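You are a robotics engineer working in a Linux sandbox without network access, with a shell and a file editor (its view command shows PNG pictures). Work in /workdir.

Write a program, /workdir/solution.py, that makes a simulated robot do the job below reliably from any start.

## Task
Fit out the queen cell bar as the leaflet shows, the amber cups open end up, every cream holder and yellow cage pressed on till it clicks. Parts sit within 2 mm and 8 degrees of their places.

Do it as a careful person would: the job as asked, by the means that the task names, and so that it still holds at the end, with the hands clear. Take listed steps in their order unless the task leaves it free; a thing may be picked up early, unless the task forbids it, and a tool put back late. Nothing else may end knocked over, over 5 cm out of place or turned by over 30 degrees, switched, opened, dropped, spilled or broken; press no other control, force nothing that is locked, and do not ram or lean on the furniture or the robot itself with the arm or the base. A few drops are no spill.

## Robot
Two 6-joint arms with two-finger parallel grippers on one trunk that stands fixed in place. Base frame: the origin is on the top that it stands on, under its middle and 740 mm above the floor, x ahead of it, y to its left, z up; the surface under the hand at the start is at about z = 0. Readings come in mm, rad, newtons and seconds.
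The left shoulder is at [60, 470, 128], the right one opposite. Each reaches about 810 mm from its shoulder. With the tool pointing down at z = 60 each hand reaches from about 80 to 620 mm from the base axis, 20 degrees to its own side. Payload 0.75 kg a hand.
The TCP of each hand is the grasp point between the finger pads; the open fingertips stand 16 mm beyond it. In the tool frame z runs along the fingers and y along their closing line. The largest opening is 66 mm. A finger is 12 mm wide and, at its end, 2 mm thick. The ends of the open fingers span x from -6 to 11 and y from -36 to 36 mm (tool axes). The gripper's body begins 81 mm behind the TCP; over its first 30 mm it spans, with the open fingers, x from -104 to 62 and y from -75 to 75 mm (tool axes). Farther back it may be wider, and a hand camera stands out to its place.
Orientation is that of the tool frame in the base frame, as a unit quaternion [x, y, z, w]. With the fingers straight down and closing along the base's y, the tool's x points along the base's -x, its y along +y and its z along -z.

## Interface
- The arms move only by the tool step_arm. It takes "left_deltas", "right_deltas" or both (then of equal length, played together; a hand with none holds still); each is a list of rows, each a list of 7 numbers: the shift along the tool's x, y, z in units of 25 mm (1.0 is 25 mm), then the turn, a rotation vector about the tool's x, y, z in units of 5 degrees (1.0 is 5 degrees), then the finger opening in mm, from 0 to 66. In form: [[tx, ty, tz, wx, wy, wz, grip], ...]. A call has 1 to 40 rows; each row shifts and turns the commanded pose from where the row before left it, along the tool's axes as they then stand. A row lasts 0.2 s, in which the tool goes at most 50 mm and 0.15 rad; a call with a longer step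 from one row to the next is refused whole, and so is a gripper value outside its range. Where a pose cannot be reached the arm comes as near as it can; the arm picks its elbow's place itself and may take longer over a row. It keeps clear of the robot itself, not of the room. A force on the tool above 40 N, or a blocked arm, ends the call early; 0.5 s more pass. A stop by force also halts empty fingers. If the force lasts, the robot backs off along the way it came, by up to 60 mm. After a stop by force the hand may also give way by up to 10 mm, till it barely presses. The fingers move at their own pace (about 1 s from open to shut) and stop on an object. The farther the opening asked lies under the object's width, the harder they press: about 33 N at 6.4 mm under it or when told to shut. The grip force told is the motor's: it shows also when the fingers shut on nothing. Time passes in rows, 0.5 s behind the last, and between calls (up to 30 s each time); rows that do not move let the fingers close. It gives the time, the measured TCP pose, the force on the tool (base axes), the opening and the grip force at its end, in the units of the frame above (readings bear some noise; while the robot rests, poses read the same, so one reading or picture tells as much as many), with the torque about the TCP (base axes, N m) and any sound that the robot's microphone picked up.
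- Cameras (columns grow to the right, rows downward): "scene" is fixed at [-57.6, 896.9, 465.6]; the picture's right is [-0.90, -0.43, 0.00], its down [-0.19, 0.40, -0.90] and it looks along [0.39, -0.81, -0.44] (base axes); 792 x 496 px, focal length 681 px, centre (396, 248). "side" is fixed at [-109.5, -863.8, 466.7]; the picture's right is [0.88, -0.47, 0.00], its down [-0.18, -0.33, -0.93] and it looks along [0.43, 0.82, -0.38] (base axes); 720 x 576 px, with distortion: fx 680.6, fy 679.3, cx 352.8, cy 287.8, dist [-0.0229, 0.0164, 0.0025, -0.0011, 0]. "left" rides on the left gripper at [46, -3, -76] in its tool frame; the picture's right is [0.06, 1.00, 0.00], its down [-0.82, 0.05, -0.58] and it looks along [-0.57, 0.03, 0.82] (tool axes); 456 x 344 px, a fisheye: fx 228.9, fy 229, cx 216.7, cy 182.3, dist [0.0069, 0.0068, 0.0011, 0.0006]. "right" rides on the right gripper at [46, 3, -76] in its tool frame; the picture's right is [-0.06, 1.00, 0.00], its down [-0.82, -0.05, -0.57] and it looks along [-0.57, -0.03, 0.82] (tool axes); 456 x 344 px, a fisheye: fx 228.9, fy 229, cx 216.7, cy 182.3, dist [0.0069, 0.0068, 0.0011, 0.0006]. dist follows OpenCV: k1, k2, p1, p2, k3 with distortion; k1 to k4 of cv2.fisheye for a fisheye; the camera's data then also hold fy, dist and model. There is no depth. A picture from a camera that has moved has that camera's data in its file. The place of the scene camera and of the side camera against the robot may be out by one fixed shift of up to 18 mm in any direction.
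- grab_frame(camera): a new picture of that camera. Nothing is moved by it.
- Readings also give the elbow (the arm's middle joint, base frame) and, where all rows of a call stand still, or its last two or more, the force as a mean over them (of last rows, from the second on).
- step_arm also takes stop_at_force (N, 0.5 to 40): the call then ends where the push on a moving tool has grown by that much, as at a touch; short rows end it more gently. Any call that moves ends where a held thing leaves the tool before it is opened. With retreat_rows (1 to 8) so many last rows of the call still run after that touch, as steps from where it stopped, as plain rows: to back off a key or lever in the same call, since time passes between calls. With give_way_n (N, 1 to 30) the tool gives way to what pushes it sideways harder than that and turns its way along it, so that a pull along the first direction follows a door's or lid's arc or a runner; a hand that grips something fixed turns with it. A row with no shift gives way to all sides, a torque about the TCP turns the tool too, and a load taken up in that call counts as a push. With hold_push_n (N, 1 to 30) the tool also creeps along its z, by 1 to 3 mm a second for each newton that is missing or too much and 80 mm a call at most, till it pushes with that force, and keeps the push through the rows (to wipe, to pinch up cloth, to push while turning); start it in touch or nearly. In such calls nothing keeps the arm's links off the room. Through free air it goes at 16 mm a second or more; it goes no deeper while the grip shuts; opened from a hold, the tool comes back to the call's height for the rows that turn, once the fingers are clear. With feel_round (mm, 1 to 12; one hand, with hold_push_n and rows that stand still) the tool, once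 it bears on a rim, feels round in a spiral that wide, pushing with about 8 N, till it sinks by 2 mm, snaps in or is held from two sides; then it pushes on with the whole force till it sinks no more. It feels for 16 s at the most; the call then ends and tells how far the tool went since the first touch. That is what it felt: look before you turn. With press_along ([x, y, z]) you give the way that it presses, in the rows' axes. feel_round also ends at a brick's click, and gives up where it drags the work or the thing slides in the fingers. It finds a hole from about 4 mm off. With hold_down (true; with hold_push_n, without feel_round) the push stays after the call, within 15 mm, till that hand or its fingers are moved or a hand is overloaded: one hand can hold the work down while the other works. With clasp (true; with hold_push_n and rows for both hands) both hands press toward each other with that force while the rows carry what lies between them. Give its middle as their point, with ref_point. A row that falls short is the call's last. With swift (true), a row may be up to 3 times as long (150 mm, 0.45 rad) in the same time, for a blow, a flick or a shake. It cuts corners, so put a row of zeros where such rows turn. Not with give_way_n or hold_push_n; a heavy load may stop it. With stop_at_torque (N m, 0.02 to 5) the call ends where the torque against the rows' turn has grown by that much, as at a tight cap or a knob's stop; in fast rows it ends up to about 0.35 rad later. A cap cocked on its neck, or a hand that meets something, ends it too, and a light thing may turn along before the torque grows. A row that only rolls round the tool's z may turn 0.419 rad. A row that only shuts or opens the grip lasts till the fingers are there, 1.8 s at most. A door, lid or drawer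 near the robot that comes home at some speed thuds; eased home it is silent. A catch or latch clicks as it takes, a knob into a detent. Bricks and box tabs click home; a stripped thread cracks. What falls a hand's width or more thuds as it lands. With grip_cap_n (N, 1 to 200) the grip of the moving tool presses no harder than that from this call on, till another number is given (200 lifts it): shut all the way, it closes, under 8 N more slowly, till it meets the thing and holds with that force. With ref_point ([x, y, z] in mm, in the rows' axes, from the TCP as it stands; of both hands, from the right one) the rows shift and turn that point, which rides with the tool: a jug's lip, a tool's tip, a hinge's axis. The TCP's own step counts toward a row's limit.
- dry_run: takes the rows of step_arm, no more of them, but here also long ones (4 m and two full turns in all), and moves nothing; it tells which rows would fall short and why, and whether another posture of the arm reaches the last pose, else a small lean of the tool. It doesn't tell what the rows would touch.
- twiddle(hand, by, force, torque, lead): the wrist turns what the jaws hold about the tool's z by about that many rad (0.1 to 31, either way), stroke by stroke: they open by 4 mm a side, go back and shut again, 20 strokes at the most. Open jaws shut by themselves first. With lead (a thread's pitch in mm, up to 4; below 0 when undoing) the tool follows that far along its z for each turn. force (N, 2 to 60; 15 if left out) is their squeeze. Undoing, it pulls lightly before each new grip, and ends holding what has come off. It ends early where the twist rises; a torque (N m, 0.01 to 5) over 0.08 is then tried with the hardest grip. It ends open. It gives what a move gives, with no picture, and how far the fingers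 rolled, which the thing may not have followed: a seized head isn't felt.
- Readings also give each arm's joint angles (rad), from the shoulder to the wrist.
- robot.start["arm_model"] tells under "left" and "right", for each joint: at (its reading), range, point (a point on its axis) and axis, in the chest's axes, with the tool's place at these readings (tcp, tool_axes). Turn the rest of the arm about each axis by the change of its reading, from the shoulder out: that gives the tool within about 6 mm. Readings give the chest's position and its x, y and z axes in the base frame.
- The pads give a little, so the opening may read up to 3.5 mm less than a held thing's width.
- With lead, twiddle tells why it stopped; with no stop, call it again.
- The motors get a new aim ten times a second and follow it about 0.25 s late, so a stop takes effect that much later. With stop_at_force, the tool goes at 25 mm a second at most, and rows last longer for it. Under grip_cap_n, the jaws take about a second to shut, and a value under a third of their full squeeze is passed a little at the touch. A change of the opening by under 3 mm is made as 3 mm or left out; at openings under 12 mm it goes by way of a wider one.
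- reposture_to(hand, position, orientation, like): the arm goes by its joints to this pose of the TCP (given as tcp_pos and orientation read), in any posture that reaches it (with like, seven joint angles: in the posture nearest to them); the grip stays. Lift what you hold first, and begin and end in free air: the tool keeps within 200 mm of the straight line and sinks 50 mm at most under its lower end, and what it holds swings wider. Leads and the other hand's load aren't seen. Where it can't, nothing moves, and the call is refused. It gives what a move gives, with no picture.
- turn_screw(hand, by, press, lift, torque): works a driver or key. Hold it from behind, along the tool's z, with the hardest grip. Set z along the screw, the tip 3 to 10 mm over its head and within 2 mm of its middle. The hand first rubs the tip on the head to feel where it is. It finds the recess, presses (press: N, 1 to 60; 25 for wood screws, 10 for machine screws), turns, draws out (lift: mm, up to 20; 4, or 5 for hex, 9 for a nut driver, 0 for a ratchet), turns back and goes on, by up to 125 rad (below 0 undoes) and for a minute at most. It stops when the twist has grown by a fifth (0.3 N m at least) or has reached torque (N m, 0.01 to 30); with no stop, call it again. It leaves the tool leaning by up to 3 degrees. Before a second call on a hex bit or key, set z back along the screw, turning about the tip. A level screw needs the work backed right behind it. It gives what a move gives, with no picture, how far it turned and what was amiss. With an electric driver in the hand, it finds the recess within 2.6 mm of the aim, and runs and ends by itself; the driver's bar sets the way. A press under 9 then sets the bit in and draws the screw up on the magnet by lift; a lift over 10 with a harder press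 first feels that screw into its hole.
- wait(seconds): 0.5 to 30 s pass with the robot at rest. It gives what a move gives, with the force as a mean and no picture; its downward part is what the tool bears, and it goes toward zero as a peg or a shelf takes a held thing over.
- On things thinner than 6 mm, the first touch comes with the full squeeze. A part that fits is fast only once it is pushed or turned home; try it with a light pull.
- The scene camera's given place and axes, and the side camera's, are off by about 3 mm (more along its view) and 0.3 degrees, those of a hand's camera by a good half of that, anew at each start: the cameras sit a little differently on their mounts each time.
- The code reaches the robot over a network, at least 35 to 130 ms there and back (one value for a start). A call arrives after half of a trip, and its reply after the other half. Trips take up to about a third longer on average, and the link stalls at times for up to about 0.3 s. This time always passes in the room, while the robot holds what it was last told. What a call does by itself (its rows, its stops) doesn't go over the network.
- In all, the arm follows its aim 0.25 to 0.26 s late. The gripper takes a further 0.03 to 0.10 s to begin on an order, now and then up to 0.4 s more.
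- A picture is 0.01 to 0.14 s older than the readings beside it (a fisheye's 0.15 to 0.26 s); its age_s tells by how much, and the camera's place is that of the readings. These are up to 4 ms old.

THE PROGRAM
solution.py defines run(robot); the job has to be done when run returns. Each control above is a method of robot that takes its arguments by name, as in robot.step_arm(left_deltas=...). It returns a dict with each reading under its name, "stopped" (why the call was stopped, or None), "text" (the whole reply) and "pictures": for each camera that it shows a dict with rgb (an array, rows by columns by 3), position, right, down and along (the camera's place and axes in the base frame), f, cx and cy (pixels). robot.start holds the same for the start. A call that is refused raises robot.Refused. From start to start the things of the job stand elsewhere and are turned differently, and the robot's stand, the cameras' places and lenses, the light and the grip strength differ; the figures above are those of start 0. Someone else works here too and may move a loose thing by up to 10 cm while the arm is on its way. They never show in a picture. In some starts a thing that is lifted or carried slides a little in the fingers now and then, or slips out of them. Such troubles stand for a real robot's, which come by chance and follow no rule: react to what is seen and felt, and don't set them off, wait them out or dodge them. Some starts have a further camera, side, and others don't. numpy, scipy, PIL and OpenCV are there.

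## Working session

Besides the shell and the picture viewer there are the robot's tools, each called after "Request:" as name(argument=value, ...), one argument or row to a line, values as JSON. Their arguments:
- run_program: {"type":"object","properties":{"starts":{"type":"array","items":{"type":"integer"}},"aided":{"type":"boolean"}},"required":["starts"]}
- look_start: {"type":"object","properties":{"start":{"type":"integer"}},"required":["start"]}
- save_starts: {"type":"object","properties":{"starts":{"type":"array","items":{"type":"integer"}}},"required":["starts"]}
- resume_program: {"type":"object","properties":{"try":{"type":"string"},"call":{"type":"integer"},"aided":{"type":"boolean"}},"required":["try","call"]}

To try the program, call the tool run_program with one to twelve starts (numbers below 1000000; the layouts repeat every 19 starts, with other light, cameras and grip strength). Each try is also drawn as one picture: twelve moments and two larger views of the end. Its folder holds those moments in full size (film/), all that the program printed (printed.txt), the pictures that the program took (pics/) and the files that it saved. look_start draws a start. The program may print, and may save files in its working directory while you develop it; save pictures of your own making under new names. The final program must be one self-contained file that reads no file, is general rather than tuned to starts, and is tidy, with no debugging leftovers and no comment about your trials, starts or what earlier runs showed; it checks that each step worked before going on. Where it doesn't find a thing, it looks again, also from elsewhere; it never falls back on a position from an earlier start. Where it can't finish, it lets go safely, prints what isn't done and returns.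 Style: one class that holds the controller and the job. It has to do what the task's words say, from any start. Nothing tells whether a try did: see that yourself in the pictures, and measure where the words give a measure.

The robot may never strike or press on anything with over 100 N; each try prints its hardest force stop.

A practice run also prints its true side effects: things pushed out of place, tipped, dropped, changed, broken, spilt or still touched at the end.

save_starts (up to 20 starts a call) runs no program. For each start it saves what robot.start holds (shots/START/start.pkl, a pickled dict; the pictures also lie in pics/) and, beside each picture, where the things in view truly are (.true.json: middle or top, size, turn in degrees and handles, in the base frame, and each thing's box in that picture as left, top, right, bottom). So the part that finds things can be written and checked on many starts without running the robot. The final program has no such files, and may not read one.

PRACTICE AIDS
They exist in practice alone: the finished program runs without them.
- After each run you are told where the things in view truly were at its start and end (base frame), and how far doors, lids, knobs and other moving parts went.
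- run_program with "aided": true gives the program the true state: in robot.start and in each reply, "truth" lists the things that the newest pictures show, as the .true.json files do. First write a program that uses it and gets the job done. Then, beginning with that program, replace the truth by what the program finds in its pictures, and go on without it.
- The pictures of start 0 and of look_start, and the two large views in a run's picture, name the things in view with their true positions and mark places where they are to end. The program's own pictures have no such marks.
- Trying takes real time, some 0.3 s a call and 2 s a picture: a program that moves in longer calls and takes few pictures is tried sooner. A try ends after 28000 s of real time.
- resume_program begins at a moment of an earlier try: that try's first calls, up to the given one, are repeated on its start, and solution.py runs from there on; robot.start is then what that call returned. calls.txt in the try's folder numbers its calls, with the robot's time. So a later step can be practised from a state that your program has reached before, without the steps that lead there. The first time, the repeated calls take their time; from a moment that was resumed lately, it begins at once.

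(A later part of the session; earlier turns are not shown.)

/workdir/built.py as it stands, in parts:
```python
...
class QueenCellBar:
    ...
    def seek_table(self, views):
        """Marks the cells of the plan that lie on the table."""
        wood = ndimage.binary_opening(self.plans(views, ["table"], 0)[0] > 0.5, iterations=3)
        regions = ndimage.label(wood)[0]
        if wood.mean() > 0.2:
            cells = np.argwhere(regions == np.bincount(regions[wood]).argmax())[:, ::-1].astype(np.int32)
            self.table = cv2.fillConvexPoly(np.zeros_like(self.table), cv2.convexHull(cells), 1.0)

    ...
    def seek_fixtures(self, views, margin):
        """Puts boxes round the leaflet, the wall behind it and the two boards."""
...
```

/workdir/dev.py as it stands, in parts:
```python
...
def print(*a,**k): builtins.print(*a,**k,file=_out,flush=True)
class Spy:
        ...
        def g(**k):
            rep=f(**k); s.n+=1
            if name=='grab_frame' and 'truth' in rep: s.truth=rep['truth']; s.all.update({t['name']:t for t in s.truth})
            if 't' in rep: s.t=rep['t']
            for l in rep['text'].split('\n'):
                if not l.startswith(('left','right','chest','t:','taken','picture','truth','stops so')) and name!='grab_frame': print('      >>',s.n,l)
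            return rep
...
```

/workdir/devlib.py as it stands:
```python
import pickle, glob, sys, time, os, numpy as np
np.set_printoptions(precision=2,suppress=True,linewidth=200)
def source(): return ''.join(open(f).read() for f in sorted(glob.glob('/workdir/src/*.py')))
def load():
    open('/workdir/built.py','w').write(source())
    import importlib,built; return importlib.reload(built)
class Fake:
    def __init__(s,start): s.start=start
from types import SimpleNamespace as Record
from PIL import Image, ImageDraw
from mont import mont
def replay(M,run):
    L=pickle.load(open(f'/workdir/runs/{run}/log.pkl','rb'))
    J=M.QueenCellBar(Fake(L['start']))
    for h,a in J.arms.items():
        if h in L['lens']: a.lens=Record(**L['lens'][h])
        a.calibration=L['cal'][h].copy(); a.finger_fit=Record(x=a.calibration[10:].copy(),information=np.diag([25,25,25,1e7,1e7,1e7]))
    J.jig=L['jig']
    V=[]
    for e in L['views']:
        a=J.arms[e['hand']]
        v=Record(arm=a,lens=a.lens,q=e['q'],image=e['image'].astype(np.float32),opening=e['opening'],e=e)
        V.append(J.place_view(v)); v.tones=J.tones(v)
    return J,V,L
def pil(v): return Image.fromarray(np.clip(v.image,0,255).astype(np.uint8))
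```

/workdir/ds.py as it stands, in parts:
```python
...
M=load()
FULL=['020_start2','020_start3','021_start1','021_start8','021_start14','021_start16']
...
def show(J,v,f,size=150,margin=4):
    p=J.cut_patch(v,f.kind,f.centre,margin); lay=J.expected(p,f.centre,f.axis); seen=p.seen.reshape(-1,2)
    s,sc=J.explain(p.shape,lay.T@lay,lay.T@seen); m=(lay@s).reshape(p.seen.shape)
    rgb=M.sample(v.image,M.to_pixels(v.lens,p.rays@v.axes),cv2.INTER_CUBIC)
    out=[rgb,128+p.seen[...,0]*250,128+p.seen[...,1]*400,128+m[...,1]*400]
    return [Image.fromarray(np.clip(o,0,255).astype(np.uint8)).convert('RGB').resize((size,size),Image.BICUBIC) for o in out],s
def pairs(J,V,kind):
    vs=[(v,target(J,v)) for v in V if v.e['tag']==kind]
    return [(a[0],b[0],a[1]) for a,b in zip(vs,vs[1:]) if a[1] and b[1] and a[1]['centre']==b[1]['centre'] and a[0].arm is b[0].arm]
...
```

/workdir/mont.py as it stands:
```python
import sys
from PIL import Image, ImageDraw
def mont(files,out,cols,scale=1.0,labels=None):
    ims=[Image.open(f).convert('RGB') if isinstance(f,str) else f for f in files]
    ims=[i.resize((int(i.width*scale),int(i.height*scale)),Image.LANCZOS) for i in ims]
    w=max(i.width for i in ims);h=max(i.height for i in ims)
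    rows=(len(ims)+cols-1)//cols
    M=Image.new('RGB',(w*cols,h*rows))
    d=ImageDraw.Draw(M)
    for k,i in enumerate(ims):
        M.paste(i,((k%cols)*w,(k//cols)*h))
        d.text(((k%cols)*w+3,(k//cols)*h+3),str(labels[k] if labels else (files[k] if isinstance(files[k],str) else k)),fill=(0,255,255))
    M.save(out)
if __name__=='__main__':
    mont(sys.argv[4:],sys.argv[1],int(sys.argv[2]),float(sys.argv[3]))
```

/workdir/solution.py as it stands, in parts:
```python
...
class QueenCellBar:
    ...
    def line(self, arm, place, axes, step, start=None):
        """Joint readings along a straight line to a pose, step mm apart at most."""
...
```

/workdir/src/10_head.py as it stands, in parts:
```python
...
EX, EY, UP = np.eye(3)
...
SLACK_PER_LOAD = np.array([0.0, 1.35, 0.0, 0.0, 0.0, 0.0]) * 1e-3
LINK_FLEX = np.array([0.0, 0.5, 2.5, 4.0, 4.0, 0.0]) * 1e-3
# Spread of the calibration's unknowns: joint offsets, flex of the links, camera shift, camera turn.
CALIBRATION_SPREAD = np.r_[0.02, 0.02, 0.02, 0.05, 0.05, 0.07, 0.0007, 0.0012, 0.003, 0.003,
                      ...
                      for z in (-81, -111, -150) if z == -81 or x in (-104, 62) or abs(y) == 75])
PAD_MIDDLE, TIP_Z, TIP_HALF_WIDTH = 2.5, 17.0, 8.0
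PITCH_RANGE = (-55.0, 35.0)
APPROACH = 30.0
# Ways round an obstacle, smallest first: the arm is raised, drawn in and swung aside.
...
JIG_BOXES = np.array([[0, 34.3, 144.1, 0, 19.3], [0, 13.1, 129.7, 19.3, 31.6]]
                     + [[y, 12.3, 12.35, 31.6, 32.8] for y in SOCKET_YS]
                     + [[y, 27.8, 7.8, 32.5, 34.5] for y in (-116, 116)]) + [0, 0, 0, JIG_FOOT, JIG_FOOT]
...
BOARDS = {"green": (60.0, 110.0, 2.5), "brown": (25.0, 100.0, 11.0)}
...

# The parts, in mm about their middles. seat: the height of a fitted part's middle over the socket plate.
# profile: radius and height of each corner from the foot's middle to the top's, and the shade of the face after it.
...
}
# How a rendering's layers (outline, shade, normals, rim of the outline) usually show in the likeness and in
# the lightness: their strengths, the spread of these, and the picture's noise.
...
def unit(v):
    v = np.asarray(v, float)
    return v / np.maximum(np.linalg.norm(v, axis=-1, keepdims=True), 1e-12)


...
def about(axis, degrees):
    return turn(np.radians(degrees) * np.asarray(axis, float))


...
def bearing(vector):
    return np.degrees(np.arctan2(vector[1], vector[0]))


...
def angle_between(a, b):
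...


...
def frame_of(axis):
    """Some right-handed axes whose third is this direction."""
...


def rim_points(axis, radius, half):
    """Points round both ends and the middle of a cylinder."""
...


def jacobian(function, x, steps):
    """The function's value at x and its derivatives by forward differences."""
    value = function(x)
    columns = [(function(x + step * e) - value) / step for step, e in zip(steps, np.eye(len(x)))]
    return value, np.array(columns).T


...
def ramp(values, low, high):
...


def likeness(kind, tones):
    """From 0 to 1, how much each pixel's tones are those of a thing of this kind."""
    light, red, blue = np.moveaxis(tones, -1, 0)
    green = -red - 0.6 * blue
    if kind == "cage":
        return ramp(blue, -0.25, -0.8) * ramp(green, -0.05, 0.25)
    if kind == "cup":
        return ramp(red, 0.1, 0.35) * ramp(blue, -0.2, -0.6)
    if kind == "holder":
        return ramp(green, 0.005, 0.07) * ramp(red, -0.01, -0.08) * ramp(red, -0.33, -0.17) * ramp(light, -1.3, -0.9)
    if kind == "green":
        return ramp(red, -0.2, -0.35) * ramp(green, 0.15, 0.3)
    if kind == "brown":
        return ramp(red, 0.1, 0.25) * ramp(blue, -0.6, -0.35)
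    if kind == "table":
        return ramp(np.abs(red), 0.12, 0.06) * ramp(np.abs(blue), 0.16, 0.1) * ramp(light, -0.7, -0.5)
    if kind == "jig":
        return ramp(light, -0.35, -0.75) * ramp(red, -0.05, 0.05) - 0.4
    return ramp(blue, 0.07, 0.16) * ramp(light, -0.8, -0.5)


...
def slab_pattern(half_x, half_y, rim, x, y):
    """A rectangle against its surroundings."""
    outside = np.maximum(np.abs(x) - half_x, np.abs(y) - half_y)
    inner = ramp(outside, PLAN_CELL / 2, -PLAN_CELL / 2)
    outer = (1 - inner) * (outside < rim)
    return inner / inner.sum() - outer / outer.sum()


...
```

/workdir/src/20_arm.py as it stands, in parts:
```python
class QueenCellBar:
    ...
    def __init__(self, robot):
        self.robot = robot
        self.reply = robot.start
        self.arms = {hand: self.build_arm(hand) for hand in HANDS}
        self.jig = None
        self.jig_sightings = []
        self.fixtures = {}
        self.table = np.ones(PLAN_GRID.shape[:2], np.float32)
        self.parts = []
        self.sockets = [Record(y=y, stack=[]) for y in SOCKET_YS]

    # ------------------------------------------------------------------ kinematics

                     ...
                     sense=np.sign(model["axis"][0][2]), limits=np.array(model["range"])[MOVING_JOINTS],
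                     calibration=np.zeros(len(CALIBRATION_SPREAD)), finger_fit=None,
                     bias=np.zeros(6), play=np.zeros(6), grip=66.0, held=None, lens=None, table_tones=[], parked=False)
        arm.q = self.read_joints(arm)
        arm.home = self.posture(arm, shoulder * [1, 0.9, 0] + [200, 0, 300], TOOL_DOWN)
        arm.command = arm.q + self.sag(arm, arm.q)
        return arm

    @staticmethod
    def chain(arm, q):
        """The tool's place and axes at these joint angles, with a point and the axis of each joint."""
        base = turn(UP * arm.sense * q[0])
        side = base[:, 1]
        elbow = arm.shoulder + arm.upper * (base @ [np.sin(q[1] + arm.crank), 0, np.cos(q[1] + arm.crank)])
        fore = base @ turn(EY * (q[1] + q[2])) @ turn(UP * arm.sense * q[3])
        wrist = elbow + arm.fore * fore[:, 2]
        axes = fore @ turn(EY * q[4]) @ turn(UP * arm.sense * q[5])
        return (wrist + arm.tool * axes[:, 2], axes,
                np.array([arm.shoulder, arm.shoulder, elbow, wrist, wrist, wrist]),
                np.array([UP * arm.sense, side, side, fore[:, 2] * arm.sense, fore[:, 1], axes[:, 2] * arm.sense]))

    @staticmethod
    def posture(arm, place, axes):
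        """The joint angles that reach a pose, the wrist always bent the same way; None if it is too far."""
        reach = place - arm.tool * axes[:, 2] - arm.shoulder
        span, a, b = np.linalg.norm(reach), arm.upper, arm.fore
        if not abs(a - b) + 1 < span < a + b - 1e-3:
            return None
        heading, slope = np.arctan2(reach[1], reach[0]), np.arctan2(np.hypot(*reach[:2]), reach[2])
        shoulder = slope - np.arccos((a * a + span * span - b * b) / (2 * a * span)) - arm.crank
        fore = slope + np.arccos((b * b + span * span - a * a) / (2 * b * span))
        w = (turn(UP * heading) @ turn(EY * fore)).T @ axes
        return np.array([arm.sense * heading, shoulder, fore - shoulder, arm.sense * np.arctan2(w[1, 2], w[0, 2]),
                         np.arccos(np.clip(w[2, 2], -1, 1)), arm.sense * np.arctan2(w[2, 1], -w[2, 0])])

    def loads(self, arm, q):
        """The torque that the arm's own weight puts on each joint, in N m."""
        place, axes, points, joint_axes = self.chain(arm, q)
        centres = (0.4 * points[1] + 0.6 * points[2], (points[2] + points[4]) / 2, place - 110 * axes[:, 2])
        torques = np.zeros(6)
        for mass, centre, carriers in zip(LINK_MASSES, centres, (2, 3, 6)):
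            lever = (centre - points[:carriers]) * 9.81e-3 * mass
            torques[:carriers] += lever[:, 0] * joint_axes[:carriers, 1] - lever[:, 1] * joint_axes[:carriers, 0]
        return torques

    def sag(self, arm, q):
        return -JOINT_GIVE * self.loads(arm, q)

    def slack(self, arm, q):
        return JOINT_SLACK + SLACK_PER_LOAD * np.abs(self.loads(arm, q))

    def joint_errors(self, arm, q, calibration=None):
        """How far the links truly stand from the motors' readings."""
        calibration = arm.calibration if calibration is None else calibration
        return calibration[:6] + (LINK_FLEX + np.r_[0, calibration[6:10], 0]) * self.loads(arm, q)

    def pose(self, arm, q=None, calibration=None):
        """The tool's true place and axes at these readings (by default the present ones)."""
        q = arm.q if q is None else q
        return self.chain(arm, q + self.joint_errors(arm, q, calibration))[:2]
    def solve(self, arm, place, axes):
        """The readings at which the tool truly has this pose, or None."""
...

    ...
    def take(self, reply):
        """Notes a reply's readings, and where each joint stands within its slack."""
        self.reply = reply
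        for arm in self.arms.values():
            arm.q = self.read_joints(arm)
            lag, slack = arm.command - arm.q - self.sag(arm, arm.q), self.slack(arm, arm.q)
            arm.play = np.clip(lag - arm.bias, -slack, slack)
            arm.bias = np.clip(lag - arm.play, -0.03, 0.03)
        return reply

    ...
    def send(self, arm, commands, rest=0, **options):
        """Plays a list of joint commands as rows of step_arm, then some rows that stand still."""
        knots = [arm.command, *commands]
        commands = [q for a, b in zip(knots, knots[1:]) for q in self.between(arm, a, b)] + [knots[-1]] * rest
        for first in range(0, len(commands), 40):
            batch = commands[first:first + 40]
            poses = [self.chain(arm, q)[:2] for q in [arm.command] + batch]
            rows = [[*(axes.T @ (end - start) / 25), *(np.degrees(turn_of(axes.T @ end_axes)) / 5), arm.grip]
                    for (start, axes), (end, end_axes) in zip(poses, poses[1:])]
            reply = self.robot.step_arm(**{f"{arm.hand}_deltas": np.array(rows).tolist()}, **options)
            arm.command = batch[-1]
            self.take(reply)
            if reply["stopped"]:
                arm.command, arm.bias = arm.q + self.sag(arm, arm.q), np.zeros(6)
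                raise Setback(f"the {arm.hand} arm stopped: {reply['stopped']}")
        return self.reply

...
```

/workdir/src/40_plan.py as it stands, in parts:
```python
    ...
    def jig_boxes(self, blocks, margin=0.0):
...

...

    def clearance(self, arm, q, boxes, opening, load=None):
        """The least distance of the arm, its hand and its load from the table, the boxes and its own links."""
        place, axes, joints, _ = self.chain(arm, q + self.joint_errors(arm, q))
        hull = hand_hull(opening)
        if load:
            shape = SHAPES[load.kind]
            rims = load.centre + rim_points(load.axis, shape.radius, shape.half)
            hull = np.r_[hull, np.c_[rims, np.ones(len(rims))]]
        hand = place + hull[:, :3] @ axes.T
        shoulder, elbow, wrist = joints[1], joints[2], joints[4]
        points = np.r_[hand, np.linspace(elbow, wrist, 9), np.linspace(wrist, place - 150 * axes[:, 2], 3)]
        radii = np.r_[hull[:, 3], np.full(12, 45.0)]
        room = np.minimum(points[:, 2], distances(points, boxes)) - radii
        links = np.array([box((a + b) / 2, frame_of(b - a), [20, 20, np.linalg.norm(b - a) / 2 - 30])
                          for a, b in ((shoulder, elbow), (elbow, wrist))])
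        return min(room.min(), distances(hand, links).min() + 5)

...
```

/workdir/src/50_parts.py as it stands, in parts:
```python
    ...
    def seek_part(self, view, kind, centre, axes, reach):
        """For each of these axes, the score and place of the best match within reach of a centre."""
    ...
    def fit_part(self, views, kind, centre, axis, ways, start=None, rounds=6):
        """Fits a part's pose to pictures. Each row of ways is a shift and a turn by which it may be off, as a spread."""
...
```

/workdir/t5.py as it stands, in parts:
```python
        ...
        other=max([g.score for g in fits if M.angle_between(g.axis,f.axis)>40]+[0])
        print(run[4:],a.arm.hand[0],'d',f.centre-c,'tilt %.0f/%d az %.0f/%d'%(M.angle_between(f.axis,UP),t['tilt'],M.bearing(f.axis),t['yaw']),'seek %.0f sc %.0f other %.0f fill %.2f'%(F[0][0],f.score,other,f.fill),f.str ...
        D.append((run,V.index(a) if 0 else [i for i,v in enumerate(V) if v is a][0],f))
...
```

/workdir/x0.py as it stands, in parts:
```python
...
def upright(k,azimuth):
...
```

```bash
cd /workdir; grep -rh ">>" runs/*/out.txt | sed -e 's/^ *>> [0-9]* //' | sed -e 's/[-0-9.]\+/N/g' | sort | uniq -c | sort -rn | head -20; cat x0.py | head -80; python3 -c "
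import pickle
s=pickle.load(open('shots/0/start.pkl','rb')); print(s.keys()); print(s['arm_model']['left']['range'])"
```

```text
     20 stops so far: N, the hardest at N N
      1 the left tool went since the first touch: [N, N, N]
      1 stopped in row N (right hand): the force on the tool passed its limit at N N (the readings are from after the stop); the commanded pose is now the measured one
      1 stopped in row N (left hand): it sank and bears again, or is held from two sides; the commanded pose is now the measured one
      1 heard: snap
def aim_camera(d,arm,target,axes,dist,lean=-12):
    eye,cam=d.mount(arm)
    return target-axes@(eye+about(EY,lean)@UP*dist)
def startup(d,hands=HANDS):
    for arm in d.arms.values():
        d.reposture(arm,arm.q)
        v=d.look(arm); arm.finger_fit=d.fit_fingers(v); arm.calibration[10:]=arm.finger_fit.x
    for arm in d.arms.values():
        sg=np.sign(arm.shoulder[1])
        d.glide(arm,np.array([250,sg*380,250.]),tool_axes(0),step=30)
    for hand in hands:
        arm=d.arms[hand]; sg=np.sign(arm.shoulder[1])
        if d.jig is None:
            jig=np.array([260,-40,0.])
            for k in range(2):
                axes=tool_axes(0,-15)
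                d.glide(arm,aim_camera(d,arm,np.r_[jig[:2],30],axes,260,-8),axes,step=30)
                v=d.look(arm); score,jig=d.seek_jig(v); print('seek',score,jig); d.jig=jig
        for yaw,tilt,roll,y,dist in [(0,-15,0,0,220),(-30,0,0,20,180),(0,-5,0,40,150),(20,-30,0,0,150),(-50,-40,10,-20,170),(-90,10,-15,30,180),(-130,0,0,40,180),(-60,15,20,60,150),(-10,-45,-10,0,150)]:
            axes=tool_axes(sg*yaw,tilt,sg*roll)
            o,ja=d.jig_frame(d.jig); target=o+ja@[0,sg*y,PLATE_TOP]
            place=aim_camera(d,arm,target,axes,dist,-12 if tilt>-20 else -20)
            try: d.glide(arm,place,axes,step=30)
            except Setback as e: print('unreach');continue
            v=d.look(arm)
            n=sum(f.arm is arm for f in d.jig_sightings)
            fit=d.fit_jig(v,d.jig,(15,0.1) if n<3 else (4,0.02),search=22 if n<3 else 10)
            if fit is None: print('nofit');continue
            o,ja=d.jig_frame(d.jig)
            pre=o+ja@fit.eye-v.eye
            d.note_jig(fit)
            print(hand,place,'q',arm.q,'n',fit.count,'share %.2f'%fit.share,'pre',pre,'jig',d.jig)
        print(hand,np.degrees(arm.calibration[:6]),arm.calibration[6:10]*1e3,arm.calibration[10:13],np.degrees(arm.calibration[13:]),np.array([f.misfit for f in d.jig_sightings]))
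        d.glide(arm,d.pose(arm)[0]+[0,0,80],tool_axes(0),step=30)
        d.glide(arm,np.array([250,sg*380,250.]),tool_axes(0),step=30)
TIP=np.array([2.5,0,17.])
def near(d,name,p):
    return min(d.things(name),key=lambda t:np.linalg.norm(np.array(t['centre'])-p))
def pick(d,arm,name,p,axes,tip_above_foot,width,cap=200):
    p=np.array(p,float)
    d.glide(arm,p+[0,0,110],axes,step=30); d.look(arm)
    t=near(d,name,p); c=np.array(t['centre'],float); c[2]=t['foot_top_z'][0]+tip_above_foot
    place=c-axes@TIP
    arm.grip=width+16
    d.glide(arm,place+[0,0,25],axes,step=20); d.settle(arm,place+[0,0,25],axes,TIP,1.0,2.0); d.look(arm)
    d.glide(arm,place,axes,step=6); print('settle',d.settle(arm,place,axes,TIP,0.7,1.0)); d.look(arm)
    d.set_grip(arm,0,grip_cap_n=cap); d.rep(arm,'gripped'); d.look(arm); print(near(d,name,p))
    d.glide(arm,place+[0,0,80],axes,step=10); d.rep(arm,'lifted')
    return inhand(d,arm,name)
def inhand(d,arm,name,show=1):
    d.look(arm); P,R=d.pose(arm); t=near(d,name,P); off=R.T@(np.array(t['centre'])-P)
    if show: print('inhand',off,t)
    return off
def quickstart(d,run):
    L=pickle.load(open(f'/workdir/{run}','rb'))
    for h,arm in d.arms.items():
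        d.reposture(arm,arm.q); arm.calibration=L['cal'][h].copy(); arm.finger_fit=True; d.look(arm)
        park(d,arm)
    d.jig=L['jig']
def snd(d): return [l for l in d.reply['text'].split('\n') if not l.startswith(('left','right','chest','t:'))]

def park(d,arm): jmove(d,arm,bestq(d,arm,np.array([250,np.sign(arm.shoulder[1])*380,250.]),tool_axes(0)))
def hover(d,arm,name,S,axes,off):
    place=S-axes@off
    d.glide(arm,place+[0,0,60],axes,step=20)
    d.glide(arm,place+[0,0,10],axes,step=6); offs=[inhand(d,arm,name,0)]
    for k in range(2):
        place=S+[0,0,6-3*k]-axes@np.mean(offs,0); d.settle(arm,place,axes,off,0.6); offs.append(inhand(d,arm,name,0))
    off=np.mean(offs,0); place=S-axes@off;print('off',off,'settle', d.settle(arm,place,axes,off,0.5)); d.rep(arm,'hover')
    return place
def cmd_shift(d,arm,v,n=1,**k):
    P,R=d.chain(arm,arm.command)[:2]
    return d.send(arm,[d.nearest_posture(arm,P+np.array(v)*(i+1)/n,R,arm.command) for i in range(n)],**k)
def leave(d,arm,opening,n=5):
    d.set_grip(arm,opening); d.rep(arm,'open'); R=d.pose(arm)[1]
    d.take(d.robot.step_arm(**{arm.hand+'_deltas':[[*(R.T@[0,0,.4]),0,0,0,opening]]*n})); d.reposture(arm,arm.q); d.look(arm)
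def jmove(d,arm,q,step=0.07):
    n=int(np.abs(q-arm.q).max()/step)+1; q0=arm.q.copy()
    return d.follow(arm,[q0+(q-q0)*(i+1)/n for i in range(n)])
def bestq(d,arm,place,axes):
dict_keys(['stopped', 'text', 't', 'left_tcp_pos', 'left_orientation', 'left_ft_force', 'left_moment', 'left_opening', 'left_grasp_force', 'left_joint angles', 'left_elbow', 'right_tcp_pos', 'right_orientation', 'right_ft_force', 'right_moment', 'right_opening', 'right_grasp_force', 'right_joint angles', 'right_elbow', 'chest position', 'chest axes', 'pictures', 'arm_model'])
[[-3.05433, 3.05433], [-1.81514, 1.22173], [0.0, 0.0], [0.03491, 3.10669], [-3.05433, 3.05433], [-1.8326, 2.19911], [-3.05433, 3.05433]]
```

```bash
cd /workdir; python3 - <<'E'
p='src/10_head.py'; s=open(p).read()
s=s.replace("ramp(red, -0.33, -0.17) * ramp(light, -1.3, -0.9)","ramp(red, -0.33, -0.17) * ramp(light, -1.3, -0.9) * ramp(light, 0.25, 0.13)")
s=s.replace("""        return ramp(green, 0.005, 0.07) * ramp(red, -0.01, -0.08) * ramp(red, -0.33, -0.17) * ramp(light, -1.3, -0.9) * ramp(light, 0.25, 0.13)""",
"""        return (ramp(green, 0.005, 0.07) * ramp(red, -0.01, -0.08) * ramp(red, -0.33, -0.17)
                * ramp(light, -1.3, -0.9) * ramp(light, 0.25, 0.13))""")
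s=s.replace("return inner / inner.sum() - outer / outer.sum()","return inner / inner.sum() - 1.5 * outer / outer.sum()")
s=s.replace('''PAD_MIDDLE, TIP_Z, TIP_HALF_WIDTH = 2.5, 17.0, 8.0
PITCH_RANGE = (-55.0, 35.0)
''','''FINGERTIP, TIP_HALF_WIDTH = np.array([2.5, 0.0, 17.0]), 8.0
PITCHES = (-55, -45, -30, -15, 0, 15, 25, 35)
PITCH_LIMITS = (-70.0, 50.0)
''')
s=s.replace('''LINK_FLEX = np.array([0.0, 0.5, 2.5, 4.0, 4.0, 0.0]) * 1e-3
''','''LINK_FLEX = np.array([0.0, 0.0, 1.5, 3.0, 2.5, 0.0]) * 1e-3
# How far a joint's command has to lead its reading, in rad, for each N m that it is to press with.
JOINT_YIELD = np.array([23.3, 3.8, 4.4, 100.0, 27.0, 96.0]) * 1e-3
''')
a=s.index('# The parts, in mm'); b=s.index('# How a rendering')
s=s[:a]+'''# The parts, in mm about their middles, in the order in which they are fitted.
# seat: the height of a fitted part's middle over the socket plate. entry: how much higher it first meets anything.
# width: what the fingers read when they hold it. squeeze: their force. slant: how aslant it may be set down.
# holds: where along its axis the fingertips go when it stands, and when it lies.
# pixel, scale: the grain at which it is matched. least: the score of a match that is to be believed.
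# profile: radius and height of each corner from the foot's middle to the top's, and the shade of the face after it.
SHAPES = {
    "holder": Record(radius=11.0, half=8.0, seat=8.0, entry=8.0, width=21.0, squeeze=200, slant=20,
                     holds=((-4, -2, 0), (0.5,)), pixel=0.5, scale=2.0, least=60, slots=0, profile=np.array([
        [0, -0.5, -0.7], [7, -0.5, -0.8], [7, -8, 0], [11, -8, -0.45], [11, 3, -0.36], [9.5, 3, -0.2], [9.5, 6.7, -0.08],
        [8.05, 8, 0], [7.05, 8, 0], [6.1, 6.6, -0.5], [6.1, 3.5, -0.29], [0, 3.5, 0]])),
    "cup": Record(radius=6.0, half=6.5, seat=17.8, entry=5.0, width=11.0, squeeze=12, slant=15,
                  holds=((0.5, 2), (-2.5,)), pixel=0.4, scale=2.0, least=70, slots=0, profile=np.array([
        [0, -6.5, 0], [4.9, -6.5, -0.1], [5.5, 6.5, 0], [4, 6.5, -0.93], [3.6, -5, -1.3], [0, -5, 0]])),
    "cage": Record(radius=11.5, half=34.0, seat=45.3, entry=13.0, width=21.0, squeeze=200, slant=0,
                   holds=((12, 18), (8, 0, 18, -8)), pixel=0.8, scale=4.0, least=700, slots=8, profile=np.array([
        [0, 32, -0.7], [9.4, 32, -0.65], [9.4, -34, 0], [11, -34, 0], [11, -24.2, -0.15], [10.8, 26.6, 0],
        [10.8, 34, 0], [0, 34, 0]])),
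}
KINDS = list(SHAPES)
'''+s[b:]
s=s.replace('''def jacobian(''','''def outline_of(part):
    shape = SHAPES[part.kind]
    return part.centre + rim_points(part.axis, shape.radius, shape.half)


def reach_down(kind, axis):
    """How far below its middle a part's lowest point lies."""
    return SHAPES[kind].half * abs(axis[2]) + SHAPES[kind].radius * np.hypot(*axis[:2])


def lean_of(held):
    """The pitch of the tool at which the part that it holds is upright."""
    return np.degrees(np.arctan2(held.axis[0], -held.axis[2]))


def loose_ways(axis, across, height, tilt):
    """The ways in which a part that is not held may be off."""
    return np.r_[np.c_[np.diag([across, across, height]), np.zeros((3, 3))],
                 np.c_[np.zeros((2, 3)), frame_of(axis)[:, :2].T * tilt]]


def jacobian(''')
open(p,'w').write(s)

p='src/20_arm.py'; s=open(p).read()
s=s.replace("arm.command, arm.bias = arm.q + self.sag(arm, arm.q), np.zeros(6)\n                raise","arm.command, arm.bias = arm.q, np.zeros(6)\n                raise")
s=s.replace('''        self.reply = reply
        for arm''','''        self.reply = reply
        heard = [line for line in reply["text"].splitlines() if line.startswith("heard")]
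        self.clicks += any("snap" in line or "click" in line for line in heard)
        for arm''')
s=s.replace('''        self.parts = []
''','''        self.parts = []
        self.misses = []
        self.clicks = 0
''')
open(p,'w').write(s)

p='src/40_plan.py'; s=open(p).read()
s=s.replace('''            shape = SHAPES[load.kind]
            rims = load.centre + rim_points(load.axis, shape.radius, shape.half)
            hull = np.r_[hull, np.c_[rims, np.ones(len(rims))]]
''','''            hull = np.r_[hull, np.insert(outline_of(load), 3, 1.0, axis=1)]
''')
s=s.replace('''    def clearance(''','''    def levels(self, points):
        """The height of the table, board or jig under each point."""
        boxes = np.array(self.jig_boxes(JIG_BOXES) + [self.fixtures[kind][0] for kind in BOARDS if kind in self.fixtures])
        local = np.matmul(points - boxes[:, None, :3], boxes[:, 3:12].reshape(-1, 3, 3))
        return ((np.abs(local) < boxes[:, None, 12:])[..., :2].all(-1) * 2 * boxes[:, None, 14]).max(0)

    def clearance(''')
open(p,'w').write(s)

p='src/50_parts.py'; s=open(p).read()
s+='''
    @staticmethod
    def attitudes(kind):
        """The axes that a part is tried with: upright, upside down and lying every way."""
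        step = 15 if kind == "cage" else 30
        return [UP, -UP] + [about(UP, azimuth) @ EX for azimuth in range(0, 360, step)]

    def spot_part(self, view, part):
        """The best match to a part in one picture, put down along the line of sight on whatever lies there."""
        _, centre, axis = max(self.seek_part(view, part.kind, part.centre, self.attitudes(part.kind), 20),
                              key=lambda match: match[0])
        ray = view.eye + np.linspace(0.5, 1.3, 160)[:, None] * (centre - view.eye)
        grounded = ray[:, 2] < self.levels(ray) + reach_down(part.kind, axis)
        return Record(kind=part.kind, centre=ray[grounded.argmax()] if grounded.any() else centre, axis=axis)

    def identify(self, views, part):
        """The best fit of a part to several pictures; its lead is that over the best fit that is turned otherwise."""
        axes, guesses = self.attitudes(part.kind), []
        for matches in zip(*(self.seek_part(view, part.kind, part.centre, axes, 9) for view in views)):
            sights = [unit(centre - view.eye) for view, (_, centre, _) in zip(views, matches)]
            flats = [np.eye(3) - np.outer(sight, sight) for sight in sights]
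            gaps = sum(flat @ (centre - part.centre) for flat, (_, centre, _) in zip(flats, matches))
            centre = part.centre + np.linalg.solve(sum(flats) + 0.02 * np.eye(3), gaps)
            miss = sum(((flat @ (match[1] - centre)) ** 2).sum() for flat, match in zip(flats, matches))
            guesses.append((sum(match[0] for match in matches) / (1 + miss / 20), centre, matches[0][2]))
        best = sorted(guesses, key=lambda guess: -guess[0])[:3]
        tried = {tuple(axis.round(2) + 0): (centre, axis) for _, centre, axis in
                 [(0, best[0][1], -best[0][2]), (0, best[0][1], UP), *best]}
        fits = sorted((self.fit_part(views, part.kind, centre, axis, loose_ways(axis, 10, 6, 0.3))
                       for centre, axis in tried.values()), key=lambda fit: -fit.score)
        fits[0].lead = fits[0].score - max([fit.score for fit in fits if fit.axis @ fits[0].axis < 0.75] + [0])
        return fits[0]

    def put_to_rest(self, part):
        """Sets a fitted part on what it lies on; its lift is how much higher the arm that saw it finds it."""
        if abs(part.axis[2]) > np.cos(np.radians(12)):
            part.axis = UP * np.sign(part.axis[2])
        foot = part.centre[2] - reach_down(part.kind, part.axis)
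        part.lift = min(foot - self.levels(outline_of(part)), key=abs)
        if abs(part.lift) > 6:
            part.lift = 0.0
        part.centre = part.centre - part.lift * UP
        return part
'''
open(p,'w').write(s)
E
cat > t10.py <<'E'
from ds import *
kind=sys.argv[1]; rng=np.random.default_rng(0)
for run in FULL:
    J,V,L=replay(M,run); J.dbg=[]; J.seek_table(V[2:12]); J.seek_fixtures(V[2:12],2)
    for a,b,t in pairs(J,V,kind):
        t0=time.time(); c=np.array(t['centre'],float)
        p=J.spot_part(a,Record(kind=kind,centre=c*[1,1,0]+[*rng.normal(0,4,2),10]))
        f=J.put_to_rest(J.identify([a,b],p))
        s=''
        if len(sys.argv)>2:
            w=rng.uniform(0,6.3); p=J.spot_part(a,Record(kind=kind,centre=c+[np.cos(w)*50,np.sin(w)*50,0])); g=J.identify([a,b],p); s='false %.0f %s'%(g.score,(g.centre-c).round())
        print(run[4:],a.arm.hand[0],'d',f.centre-c,'lift %.1f'%f.lift,'tilt %.0f/%d az %.0f/%d'%(M.angle_between(f.axis,UP),t['tilt'],M.bearing(f.axis),t['yaw']),'sc %.0f lead %.0f fill %.2f'%(f.score,f.lead,f.fill),'%.1f'%(time.time()-t0),s)
E
(python3 t10.py holder f > v/h.txt; python3 t10.py cup f > v/u.txt) & python3 t10.py cage > v/c.txt; wait; cat v/h.txt v/u.txt v/c.txt
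```

```text
start2 r d [9.03 0.65 0.  ] lift 3.0 tilt 0/0 az 0/-86 sc 191 lead 191 fill 0.34 2.4 false -157 [ 64.  32. -14.]
start2 r d [ 7.77 -0.07  0.  ] lift 5.2 tilt 0/0 az 0/-80 sc 895 lead 220 fill 0.58 2.2 false -134 [62. -4.  1.]
start2 l d [ 9.72 -1.75  0.  ] lift 1.2 tilt 0/0 az 0/-90 sc 665 lead 16 fill 0.01 2.1 false -120 [-45.  -5.  11.]
start2 l d [ 8.53 -4.28  0.  ] lift 1.8 tilt 0/0 az 0/7 sc 347 lead 182 fill 0.33 3.4 false -158 [61. 10. 22.]
start3 l d [ 0.07 -1.3   0.  ] lift 3.7 tilt 0/0 az 0/55 sc 143 lead 143 fill 0.22 2.5 false -164 [ -3. -75.  10.]
start3 l d [-0.25 -3.11  0.  ] lift 3.2 tilt 0/0 az 0/-138 sc 1141 lead 96 fill 0.69 2.4 false -78 [-63. -27.  -3.]
start3 l d [ 0.45 -1.42  0.  ] lift 4.0 tilt 0/0 az 0/-91 sc 997 lead 113 fill 0.49 2.5 false -161 [ 45.  17. -11.]
start3 l d [ 1.43 -3.22 -3.  ] lift 1.2 tilt 180/20 az -180/-113 sc 202 lead 0 fill 0.03 2.7 false 92 [-10. -17.  10.]
start1 r d [-2.63  0.97  0.  ] lift 3.7 tilt 0/0 az 0/-54 sc 189 lead 189 fill 0.28 2.4 false -242 [40. 15.  7.]
start1 l d [-0.95 -1.2   0.  ] lift 1.3 tilt 0/0 az 0/-100 sc 1138 lead 202 fill 0.61 2.3 false -182 [ -9. -15.   5.]
start1 l d [-1.28 -0.83  0.  ] lift -2.9 tilt 180/0 az -180/140 sc 720 lead 15 fill 0.15 2.6 false -141 [13. 24. -7.]
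start1 l d [-1.32 -0.5   0.  ] lift 1.4 tilt 0/0 az 0/156 sc 209 lead 178 fill 0.26 2.3 false -170 [-6. 12.  8.]
start8 r d [-4.32 -2.99  0.  ] lift 3.6 tilt 0/0 az 0/175 sc 198 lead 198 fill 0.28 2.3 false -205 [ 21. -27. -12.]
start8 l d [-2.46 -4.85  0.  ] lift 1.9 tilt 0/0 az 0/-92 sc 1140 lead 267 fill 0.45 2.2 false -141 [-22.  64.   0.]
start8 l d [-2.14 -4.67  0.  ] lift 1.2 tilt 0/0 az 0/-60 sc 226 lead 210 fill 0.45 3.2 false -163 [-14.   5.  11.]
start8 l d [-2.24 -3.86  0.  ] lift 1.7 tilt 0/0 az 0/-27 sc 190 lead 190 fill 0.25 2.9 false -167 [-48. -48.  19.]
start14 r d [ 1.54 -0.65  0.  ] lift 3.0 tilt 0/0 az 0/-149 sc 149 lead 149 fill 0.20 2.7 false -201 [  7. -22.   8.]
start14 l d [ 3.13 -2.66  0.  ] lift 1.5 tilt 0/0 az 0/-89 sc 1074 lead 208 fill 0.44 2.1 false -128 [ 51.  16. -14.]
start14 l d [ 2.04 -2.27  0.  ] lift 3.4 tilt 0/0 az 0/-172 sc 167 lead 167 fill 0.24 2.4 false -158 [-68.  31.  22.]
start14 l d [ 1.99 -3.48  0.  ] lift 1.8 tilt 0/0 az 0/12 sc 125 lead 125 fill 0.14 2.3 false -193 [ 40.  23. -15.]
start16 r d [ 3.35 -1.52  0.  ] lift 3.1 tilt 0/0 az 0/120 sc 350 lead 292 fill 0.53 2.5 false -127 [15.  1.  2.]
start16 l d [ 5.15 -3.59  0.  ] lift -0.3 tilt 180/0 az -180/-96 sc 619 lead 13 fill 0.02 2.5 false -90 [-24. -73. -12.]
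start16 l d [ 3.06 -4.96  0.  ] lift 1.3 tilt 0/0 az 0/38 sc 190 lead 190 fill 0.24 3.0 false -163 [-57.  46.  -6.]
start16 l d [ 4.72 -2.39  0.  ] lift 3.3 tilt 0/0 az 0/48 sc 931 lead 112 fill 0.56 2.8 false -133 [ 39. -47. -16.]
start2 r d [10.95  0.48 -0.5 ] lift 2.6 tilt 0/0 az 0/-117 sc 453 lead 230 fill 0.55 1.8 false -104 [57. 35. -6.]
start2 r d [ 7.33 -0.13 -0.5 ] lift 4.1 tilt 0/0 az 0/-90 sc 510 lead 323 fill 0.47 1.7 false -110 [ 53. -28.   6.]
start2 l d [ 8.84 -3.07 -0.5 ] lift 0.1 tilt 0/0 az 0/-90 sc 755 lead 356 fill 0.68 1.7 false -128 [-63. -23.   7.]
start2 l d [ 9.18 -1.87 -0.5 ] lift 1.4 tilt 0/0 az 0/-147 sc 694 lead 361 fill 0.61 1.8 false -111 [56. 17. -9.]
start3 r d [0.47 0.35 0.08] lift 3.4 tilt 89/90 az -87/4 sc 356 lead 42 fill 0.52 1.8 false -144 [ -2. -38.  -5.]
start3 l d [ 0.16 -2.36 -0.5 ] lift 1.9 tilt 0/0 az 0/-91 sc 656 lead 372 fill 0.56 2.3 false -121 [-32. -16. -11.]
start3 l d [-0.81 -2.69 -0.5 ] lift 0.3 tilt 0/0 az 0/-167 sc 656 lead 222 fill 0.70 1.9 false -94 [ 72. -18.  -1.]
start1 l d [-1.19 -1.8  -0.5 ] lift 1.8 tilt 0/0 az 0/115 sc 772 lead 248 fill 0.76 1.6 false -78 [-30. -59.   1.]
start1 l d [-1.71 -1.04 -0.5 ] lift 3.5 tilt 0/0 az 0/-80 sc 686 lead 284 fill 0.62 1.8 false -145 [37. -1. 16.]
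start1 l d [-1.4  -1.26 -0.5 ] lift -0.0 tilt 0/0 az 0/-100 sc 699 lead 340 fill 0.62 1.6 false -122 [-42. -36.  -4.]
start1 l d [-1.52 -0.87 -0.5 ] lift 0.3 tilt 0/0 az 0/-100 sc 611 lead 141 fill 0.46 1.6 false -135 [49. 15.  4.]
start8 r d [-2.65 -2.27 -0.5 ] lift 3.7 tilt 0/0 az 0/-92 sc 696 lead 308 fill 0.75 1.7 false 577 [-0. 47.  3.]
start8 r d [-2.45 -2.25 -0.5 ] lift 2.7 tilt 0/0 az 0/-92 sc 511 lead 189 fill 0.53 1.8 false -110 [ 85. -11.  -3.]
start8 l d [-2.87 -4.14 -0.5 ] lift 2.9 tilt 0/0 az 0/-92 sc 667 lead 327 fill 0.71 1.9 false -119 [-20.  70.   5.]
start8 l d [-2.62 -5.25 -0.5 ] lift 2.2 tilt 0/0 az 0/169 sc 520 lead 220 fill 0.49 2.0 false -142 [-54.  22.  -2.]
start14 r d [ 0.81 -1.16 -0.5 ] lift 3.3 tilt 0/0 az 0/-26 sc 627 lead 289 fill 0.67 1.9 false -131 [-28. -54.   1.]
start14 r d [ 0.46 -0.74 -0.5 ] lift 4.0 tilt 0/0 az 0/-89 sc 665 lead 305 fill 0.49 2.0 false -71 [ 34. -69.  14.]
start14 l d [ 3.24 -3.84 -0.5 ] lift 1.7 tilt 0/0 az 0/-179 sc 605 lead 321 fill 0.76 1.7 false -98 [64. 42. -5.]
start14 l d [ 2.11 -3.81 -0.5 ] lift 3.2 tilt 0/0 az 0/12 sc 533 lead 308 fill 0.53 1.7 false -153 [-42.  28.  -2.]
start16 r d [ 4.03 -1.33 -0.5 ] lift 3.0 tilt 0/0 az 0/0 sc 609 lead 223 fill 0.48 2.4 false -124 [31. -6.  2.]
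start16 l d [ 4.72 -4.29 -0.5 ] lift 1.1 tilt 0/0 az 0/31 sc 719 lead 303 fill 0.80 2.7 false -83 [56. 53. -1.]
start16 l d [ 4.23 -2.29 -0.5 ] lift 1.4 tilt 0/0 az 0/-96 sc 535 lead 287 fill 0.43 2.2 false 465 [ -0. -66.   1.]
start16 l d [ 3.95 -2.43  0.72] lift -0.7 tilt 97/90 az -11/-99 sc 175 lead 6 fill 0.29 2.3 false -141 [-14.  19. -24.]
start2 r d [13.69 -3.68 -0.42] lift 1.6 tilt 90/90 az -63/117 sc 2956 lead 711 fill 0.43 1.8 
start2 r d [12.81 -1.85 -0.21] lift 1.5 tilt 90/90 az 61/61 sc 3604 lead 404 fill 0.37 1.8 
start2 r d [12.57 -1.55 -0.42] lift 1.0 tilt 90/90 az -123/-34 sc 3581 lead 668 fill 0.26 1.8 
start2 r d [11.39 -0.29 -0.21] lift 1.8 tilt 90/90 az -77/103 sc 3553 lead 649 fill 0.45 1.8 
start3 r d [-1.72 -2.25 -0.48] lift 0.1 tilt 90/90 az 56/56 sc 3737 lead 650 fill 0.48 1.8 
start3 r d [-1.14  0.5  -0.  ] lift -0.5 tilt 89/90 az -174/7 sc 3857 lead 967 fill 0.53 2.1 
start3 r d [-0.63 -1.68  0.01] lift 0.1 tilt 89/90 az -113/-112 sc 4062 lead 678 fill 0.35 2.7 
start3 r d [-1.57  0.92  0.02] lift 1.6 tilt 91/90 az 11/10 sc 4140 lead 539 fill 0.42 1.8 
start1 r d [-2.16  0.11 -0.38] lift 2.2 tilt 90/90 az -149/32 sc 3923 lead 925 fill 0.42 2.0 
start1 r d [-2.63  0.77 -0.25] lift 4.3 tilt 90/90 az 166/166 sc 3318 lead 428 fill 0.40 1.7 
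start1 r d [-1.94 -0.06 -0.13] lift 5.2 tilt 89/90 az -60/-60 sc 3941 lead 927 fill 0.44 1.8 
start8 r d [-10.31  -3.77   0.37] lift 0.9 tilt 91/90 az -92/89 sc 3064 lead 628 fill 0.22 1.9 
start8 r d [-8.55 -3.78 -0.26] lift 2.0 tilt 101/102 az 35/-15 sc 4265 lead 2954 fill 0.44 1.9 
start8 r d [-5.33 -3.08 -0.32] lift 2.2 tilt 90/90 az -100/-99 sc 4074 lead 854 fill 0.51 1.7 
start14 r d [ 3.33 -4.24 -1.39] lift 1.9 tilt 99/102 az 139/139 sc 2665 lead 1143 fill 0.21 1.9 
start14 r d [ 2.76 -1.98 -0.45] lift -0.8 tilt 90/90 az 73/-17 sc 3688 lead 665 fill 0.42 2.2 
start14 r d [ 2.74 -1.91 -0.2 ] lift -0.1 tilt 89/90 az -97/-97 sc 3457 lead 729 fill 0.36 1.9 
start16 r d [ 2.36 -3.97 -0.44] lift -0.9 tilt 90/90 az 172/82 sc 3029 lead 739 fill 0.32 1.7 
start16 r d [ 3.65 -2.5  -0.07] lift 0.3 tilt 89/90 az 136/-44 sc 3241 lead 616 fill 0.35 1.8 
start16 r d [ 3.5  -1.54  1.55] lift 0.2 tilt 88/90 az 79/-11 sc 3257 lead 522 fill 0.20 1.9 
start16 r d [ 3.42 -2.   -0.32] lift 1.4 tilt 90/90 az 104/-76 sc 3922 lead 690 fill 0.44 1.8 
```

```bash
cd /workdir; sed -i "s|^    J=M.QueenCellBar(Fake(L\['start'\]))|    if int(run[:3])<=21: M.LINK_FLEX=np.array([0.0, 0.5, 2.5, 4.0, 4.0, 0.0]) * 1e-3\n&|" devlib.py
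cat > t11.py <<'E'
from ds import *
kind='holder'; rng=np.random.default_rng(0); ims=[]
for run in FULL:
    J,V,L=replay(M,run); J.dbg=[]; J.seek_table(V[2:12]); J.seek_fixtures(V[2:12],2)
    for a,b,t in pairs(J,V,kind):
        t0=time.time(); c=np.array(t['centre'],float)
        p=J.spot_part(a,Record(kind=kind,centre=c*[1,1,0]+[*rng.normal(0,4,2),10]))
        f=J.put_to_rest(J.identify([a,b],p)); f.centre=f.centre+f.lift*UP
        print(run[4:],a.arm.hand[0],'d',f.centre-c,'lift %.1f'%f.lift,'tilt %.0f/%d'%(M.angle_between(f.axis,UP),t['tilt']),'sc %.0f lead %.0f fill %.2f'%(f.score,f.lead,f.fill))
        if f.fill<.16 or f.lead<90: ims+=show(J,a,f)[0]+show(J,b,f)[0]
mont(ims,'v/a.png',8,1,['']*len(ims))
E
python3 t11.py
```

```text
start2 r d [ 8.36 -0.66  0.26] lift 0.3 tilt 0/0 sc 204 lead 204 fill 0.38
start2 r d [ 7.28 -1.44  1.41] lift 1.4 tilt 0/0 sc 961 lead 247 fill 0.62
start2 l d [ 8.78 -0.7  -0.39] lift -0.4 tilt 0/0 sc 707 lead 25 fill 0.06
start2 l d [ 8.08 -3.    0.98] lift 1.0 tilt 0/0 sc 350 lead 186 fill 0.34
start3 l d [-0.09  0.12  1.53] lift 1.5 tilt 0/0 sc 150 lead 138 fill 0.23
start3 l d [-1.32 -1.87  1.43] lift 1.4 tilt 0/0 sc 1138 lead 103 fill 0.63
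start3 l d [-0.79 -0.56  2.15] lift 2.1 tilt 0/0 sc 1098 lead 164 fill 0.55
start3 l d [ 0.15 -2.44 -2.43] lift 0.6 tilt 180/20 sc 217 lead 3 fill 0.05
start1 r d [-3.49 -0.28  1.12] lift 1.1 tilt 0/0 sc 190 lead 190 fill 0.28
start1 l d [-2.09 -0.31 -0.4 ] lift -0.4 tilt 0/0 sc 1128 lead 211 fill 0.60
start1 l d [-2.84 -0.01 -0.12] lift -0.1 tilt 0/0 sc 744 lead 7 fill 0.18
start1 l d [-2.84 -0.43  0.36] lift 0.4 tilt 0/0 sc 218 lead 182 fill 0.28
start8 r d [-5.31 -4.18  1.39] lift 1.4 tilt 0/0 sc 206 lead 206 fill 0.30
start8 l d [-3.46 -3.63 -0.66] lift -0.7 tilt 0/0 sc 1141 lead 271 fill 0.46
start8 l d [-2.77 -3.4  -0.02] lift -0.0 tilt 0/0 sc 223 lead 206 fill 0.46
start8 l d [-3.55 -3.1  -0.4 ] lift -0.4 tilt 0/0 sc 192 lead 192 fill 0.25
start14 r d [ 0.67 -2.1   0.06] lift 0.1 tilt 0/0 sc 155 lead 155 fill 0.20
start14 l d [ 2.19 -1.49 -0.35] lift -0.4 tilt 0/0 sc 1112 lead 240 fill 0.46
start14 l d [ 0.85 -1.25  0.57] lift 0.6 tilt 0/0 sc 173 lead 171 fill 0.27
start14 l d [ 1.44 -2.14  0.11] lift 0.1 tilt 0/0 sc 139 lead 139 fill 0.19
start16 r d [ 2.53 -2.72 -0.46] lift -0.5 tilt 0/0 sc 347 lead 290 fill 0.52
start16 l d [ 3.99 -2.8  -2.26] lift -2.3 tilt 180/0 sc 696 lead 28 fill 0.07
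start16 l d [ 2.5  -3.72  0.53] lift 0.5 tilt 0/0 sc 190 lead 190 fill 0.24
start16 l d [ 3.46 -1.46  1.75] lift 1.8 tilt 0/0 sc 1006 lead 190 fill 0.61
```

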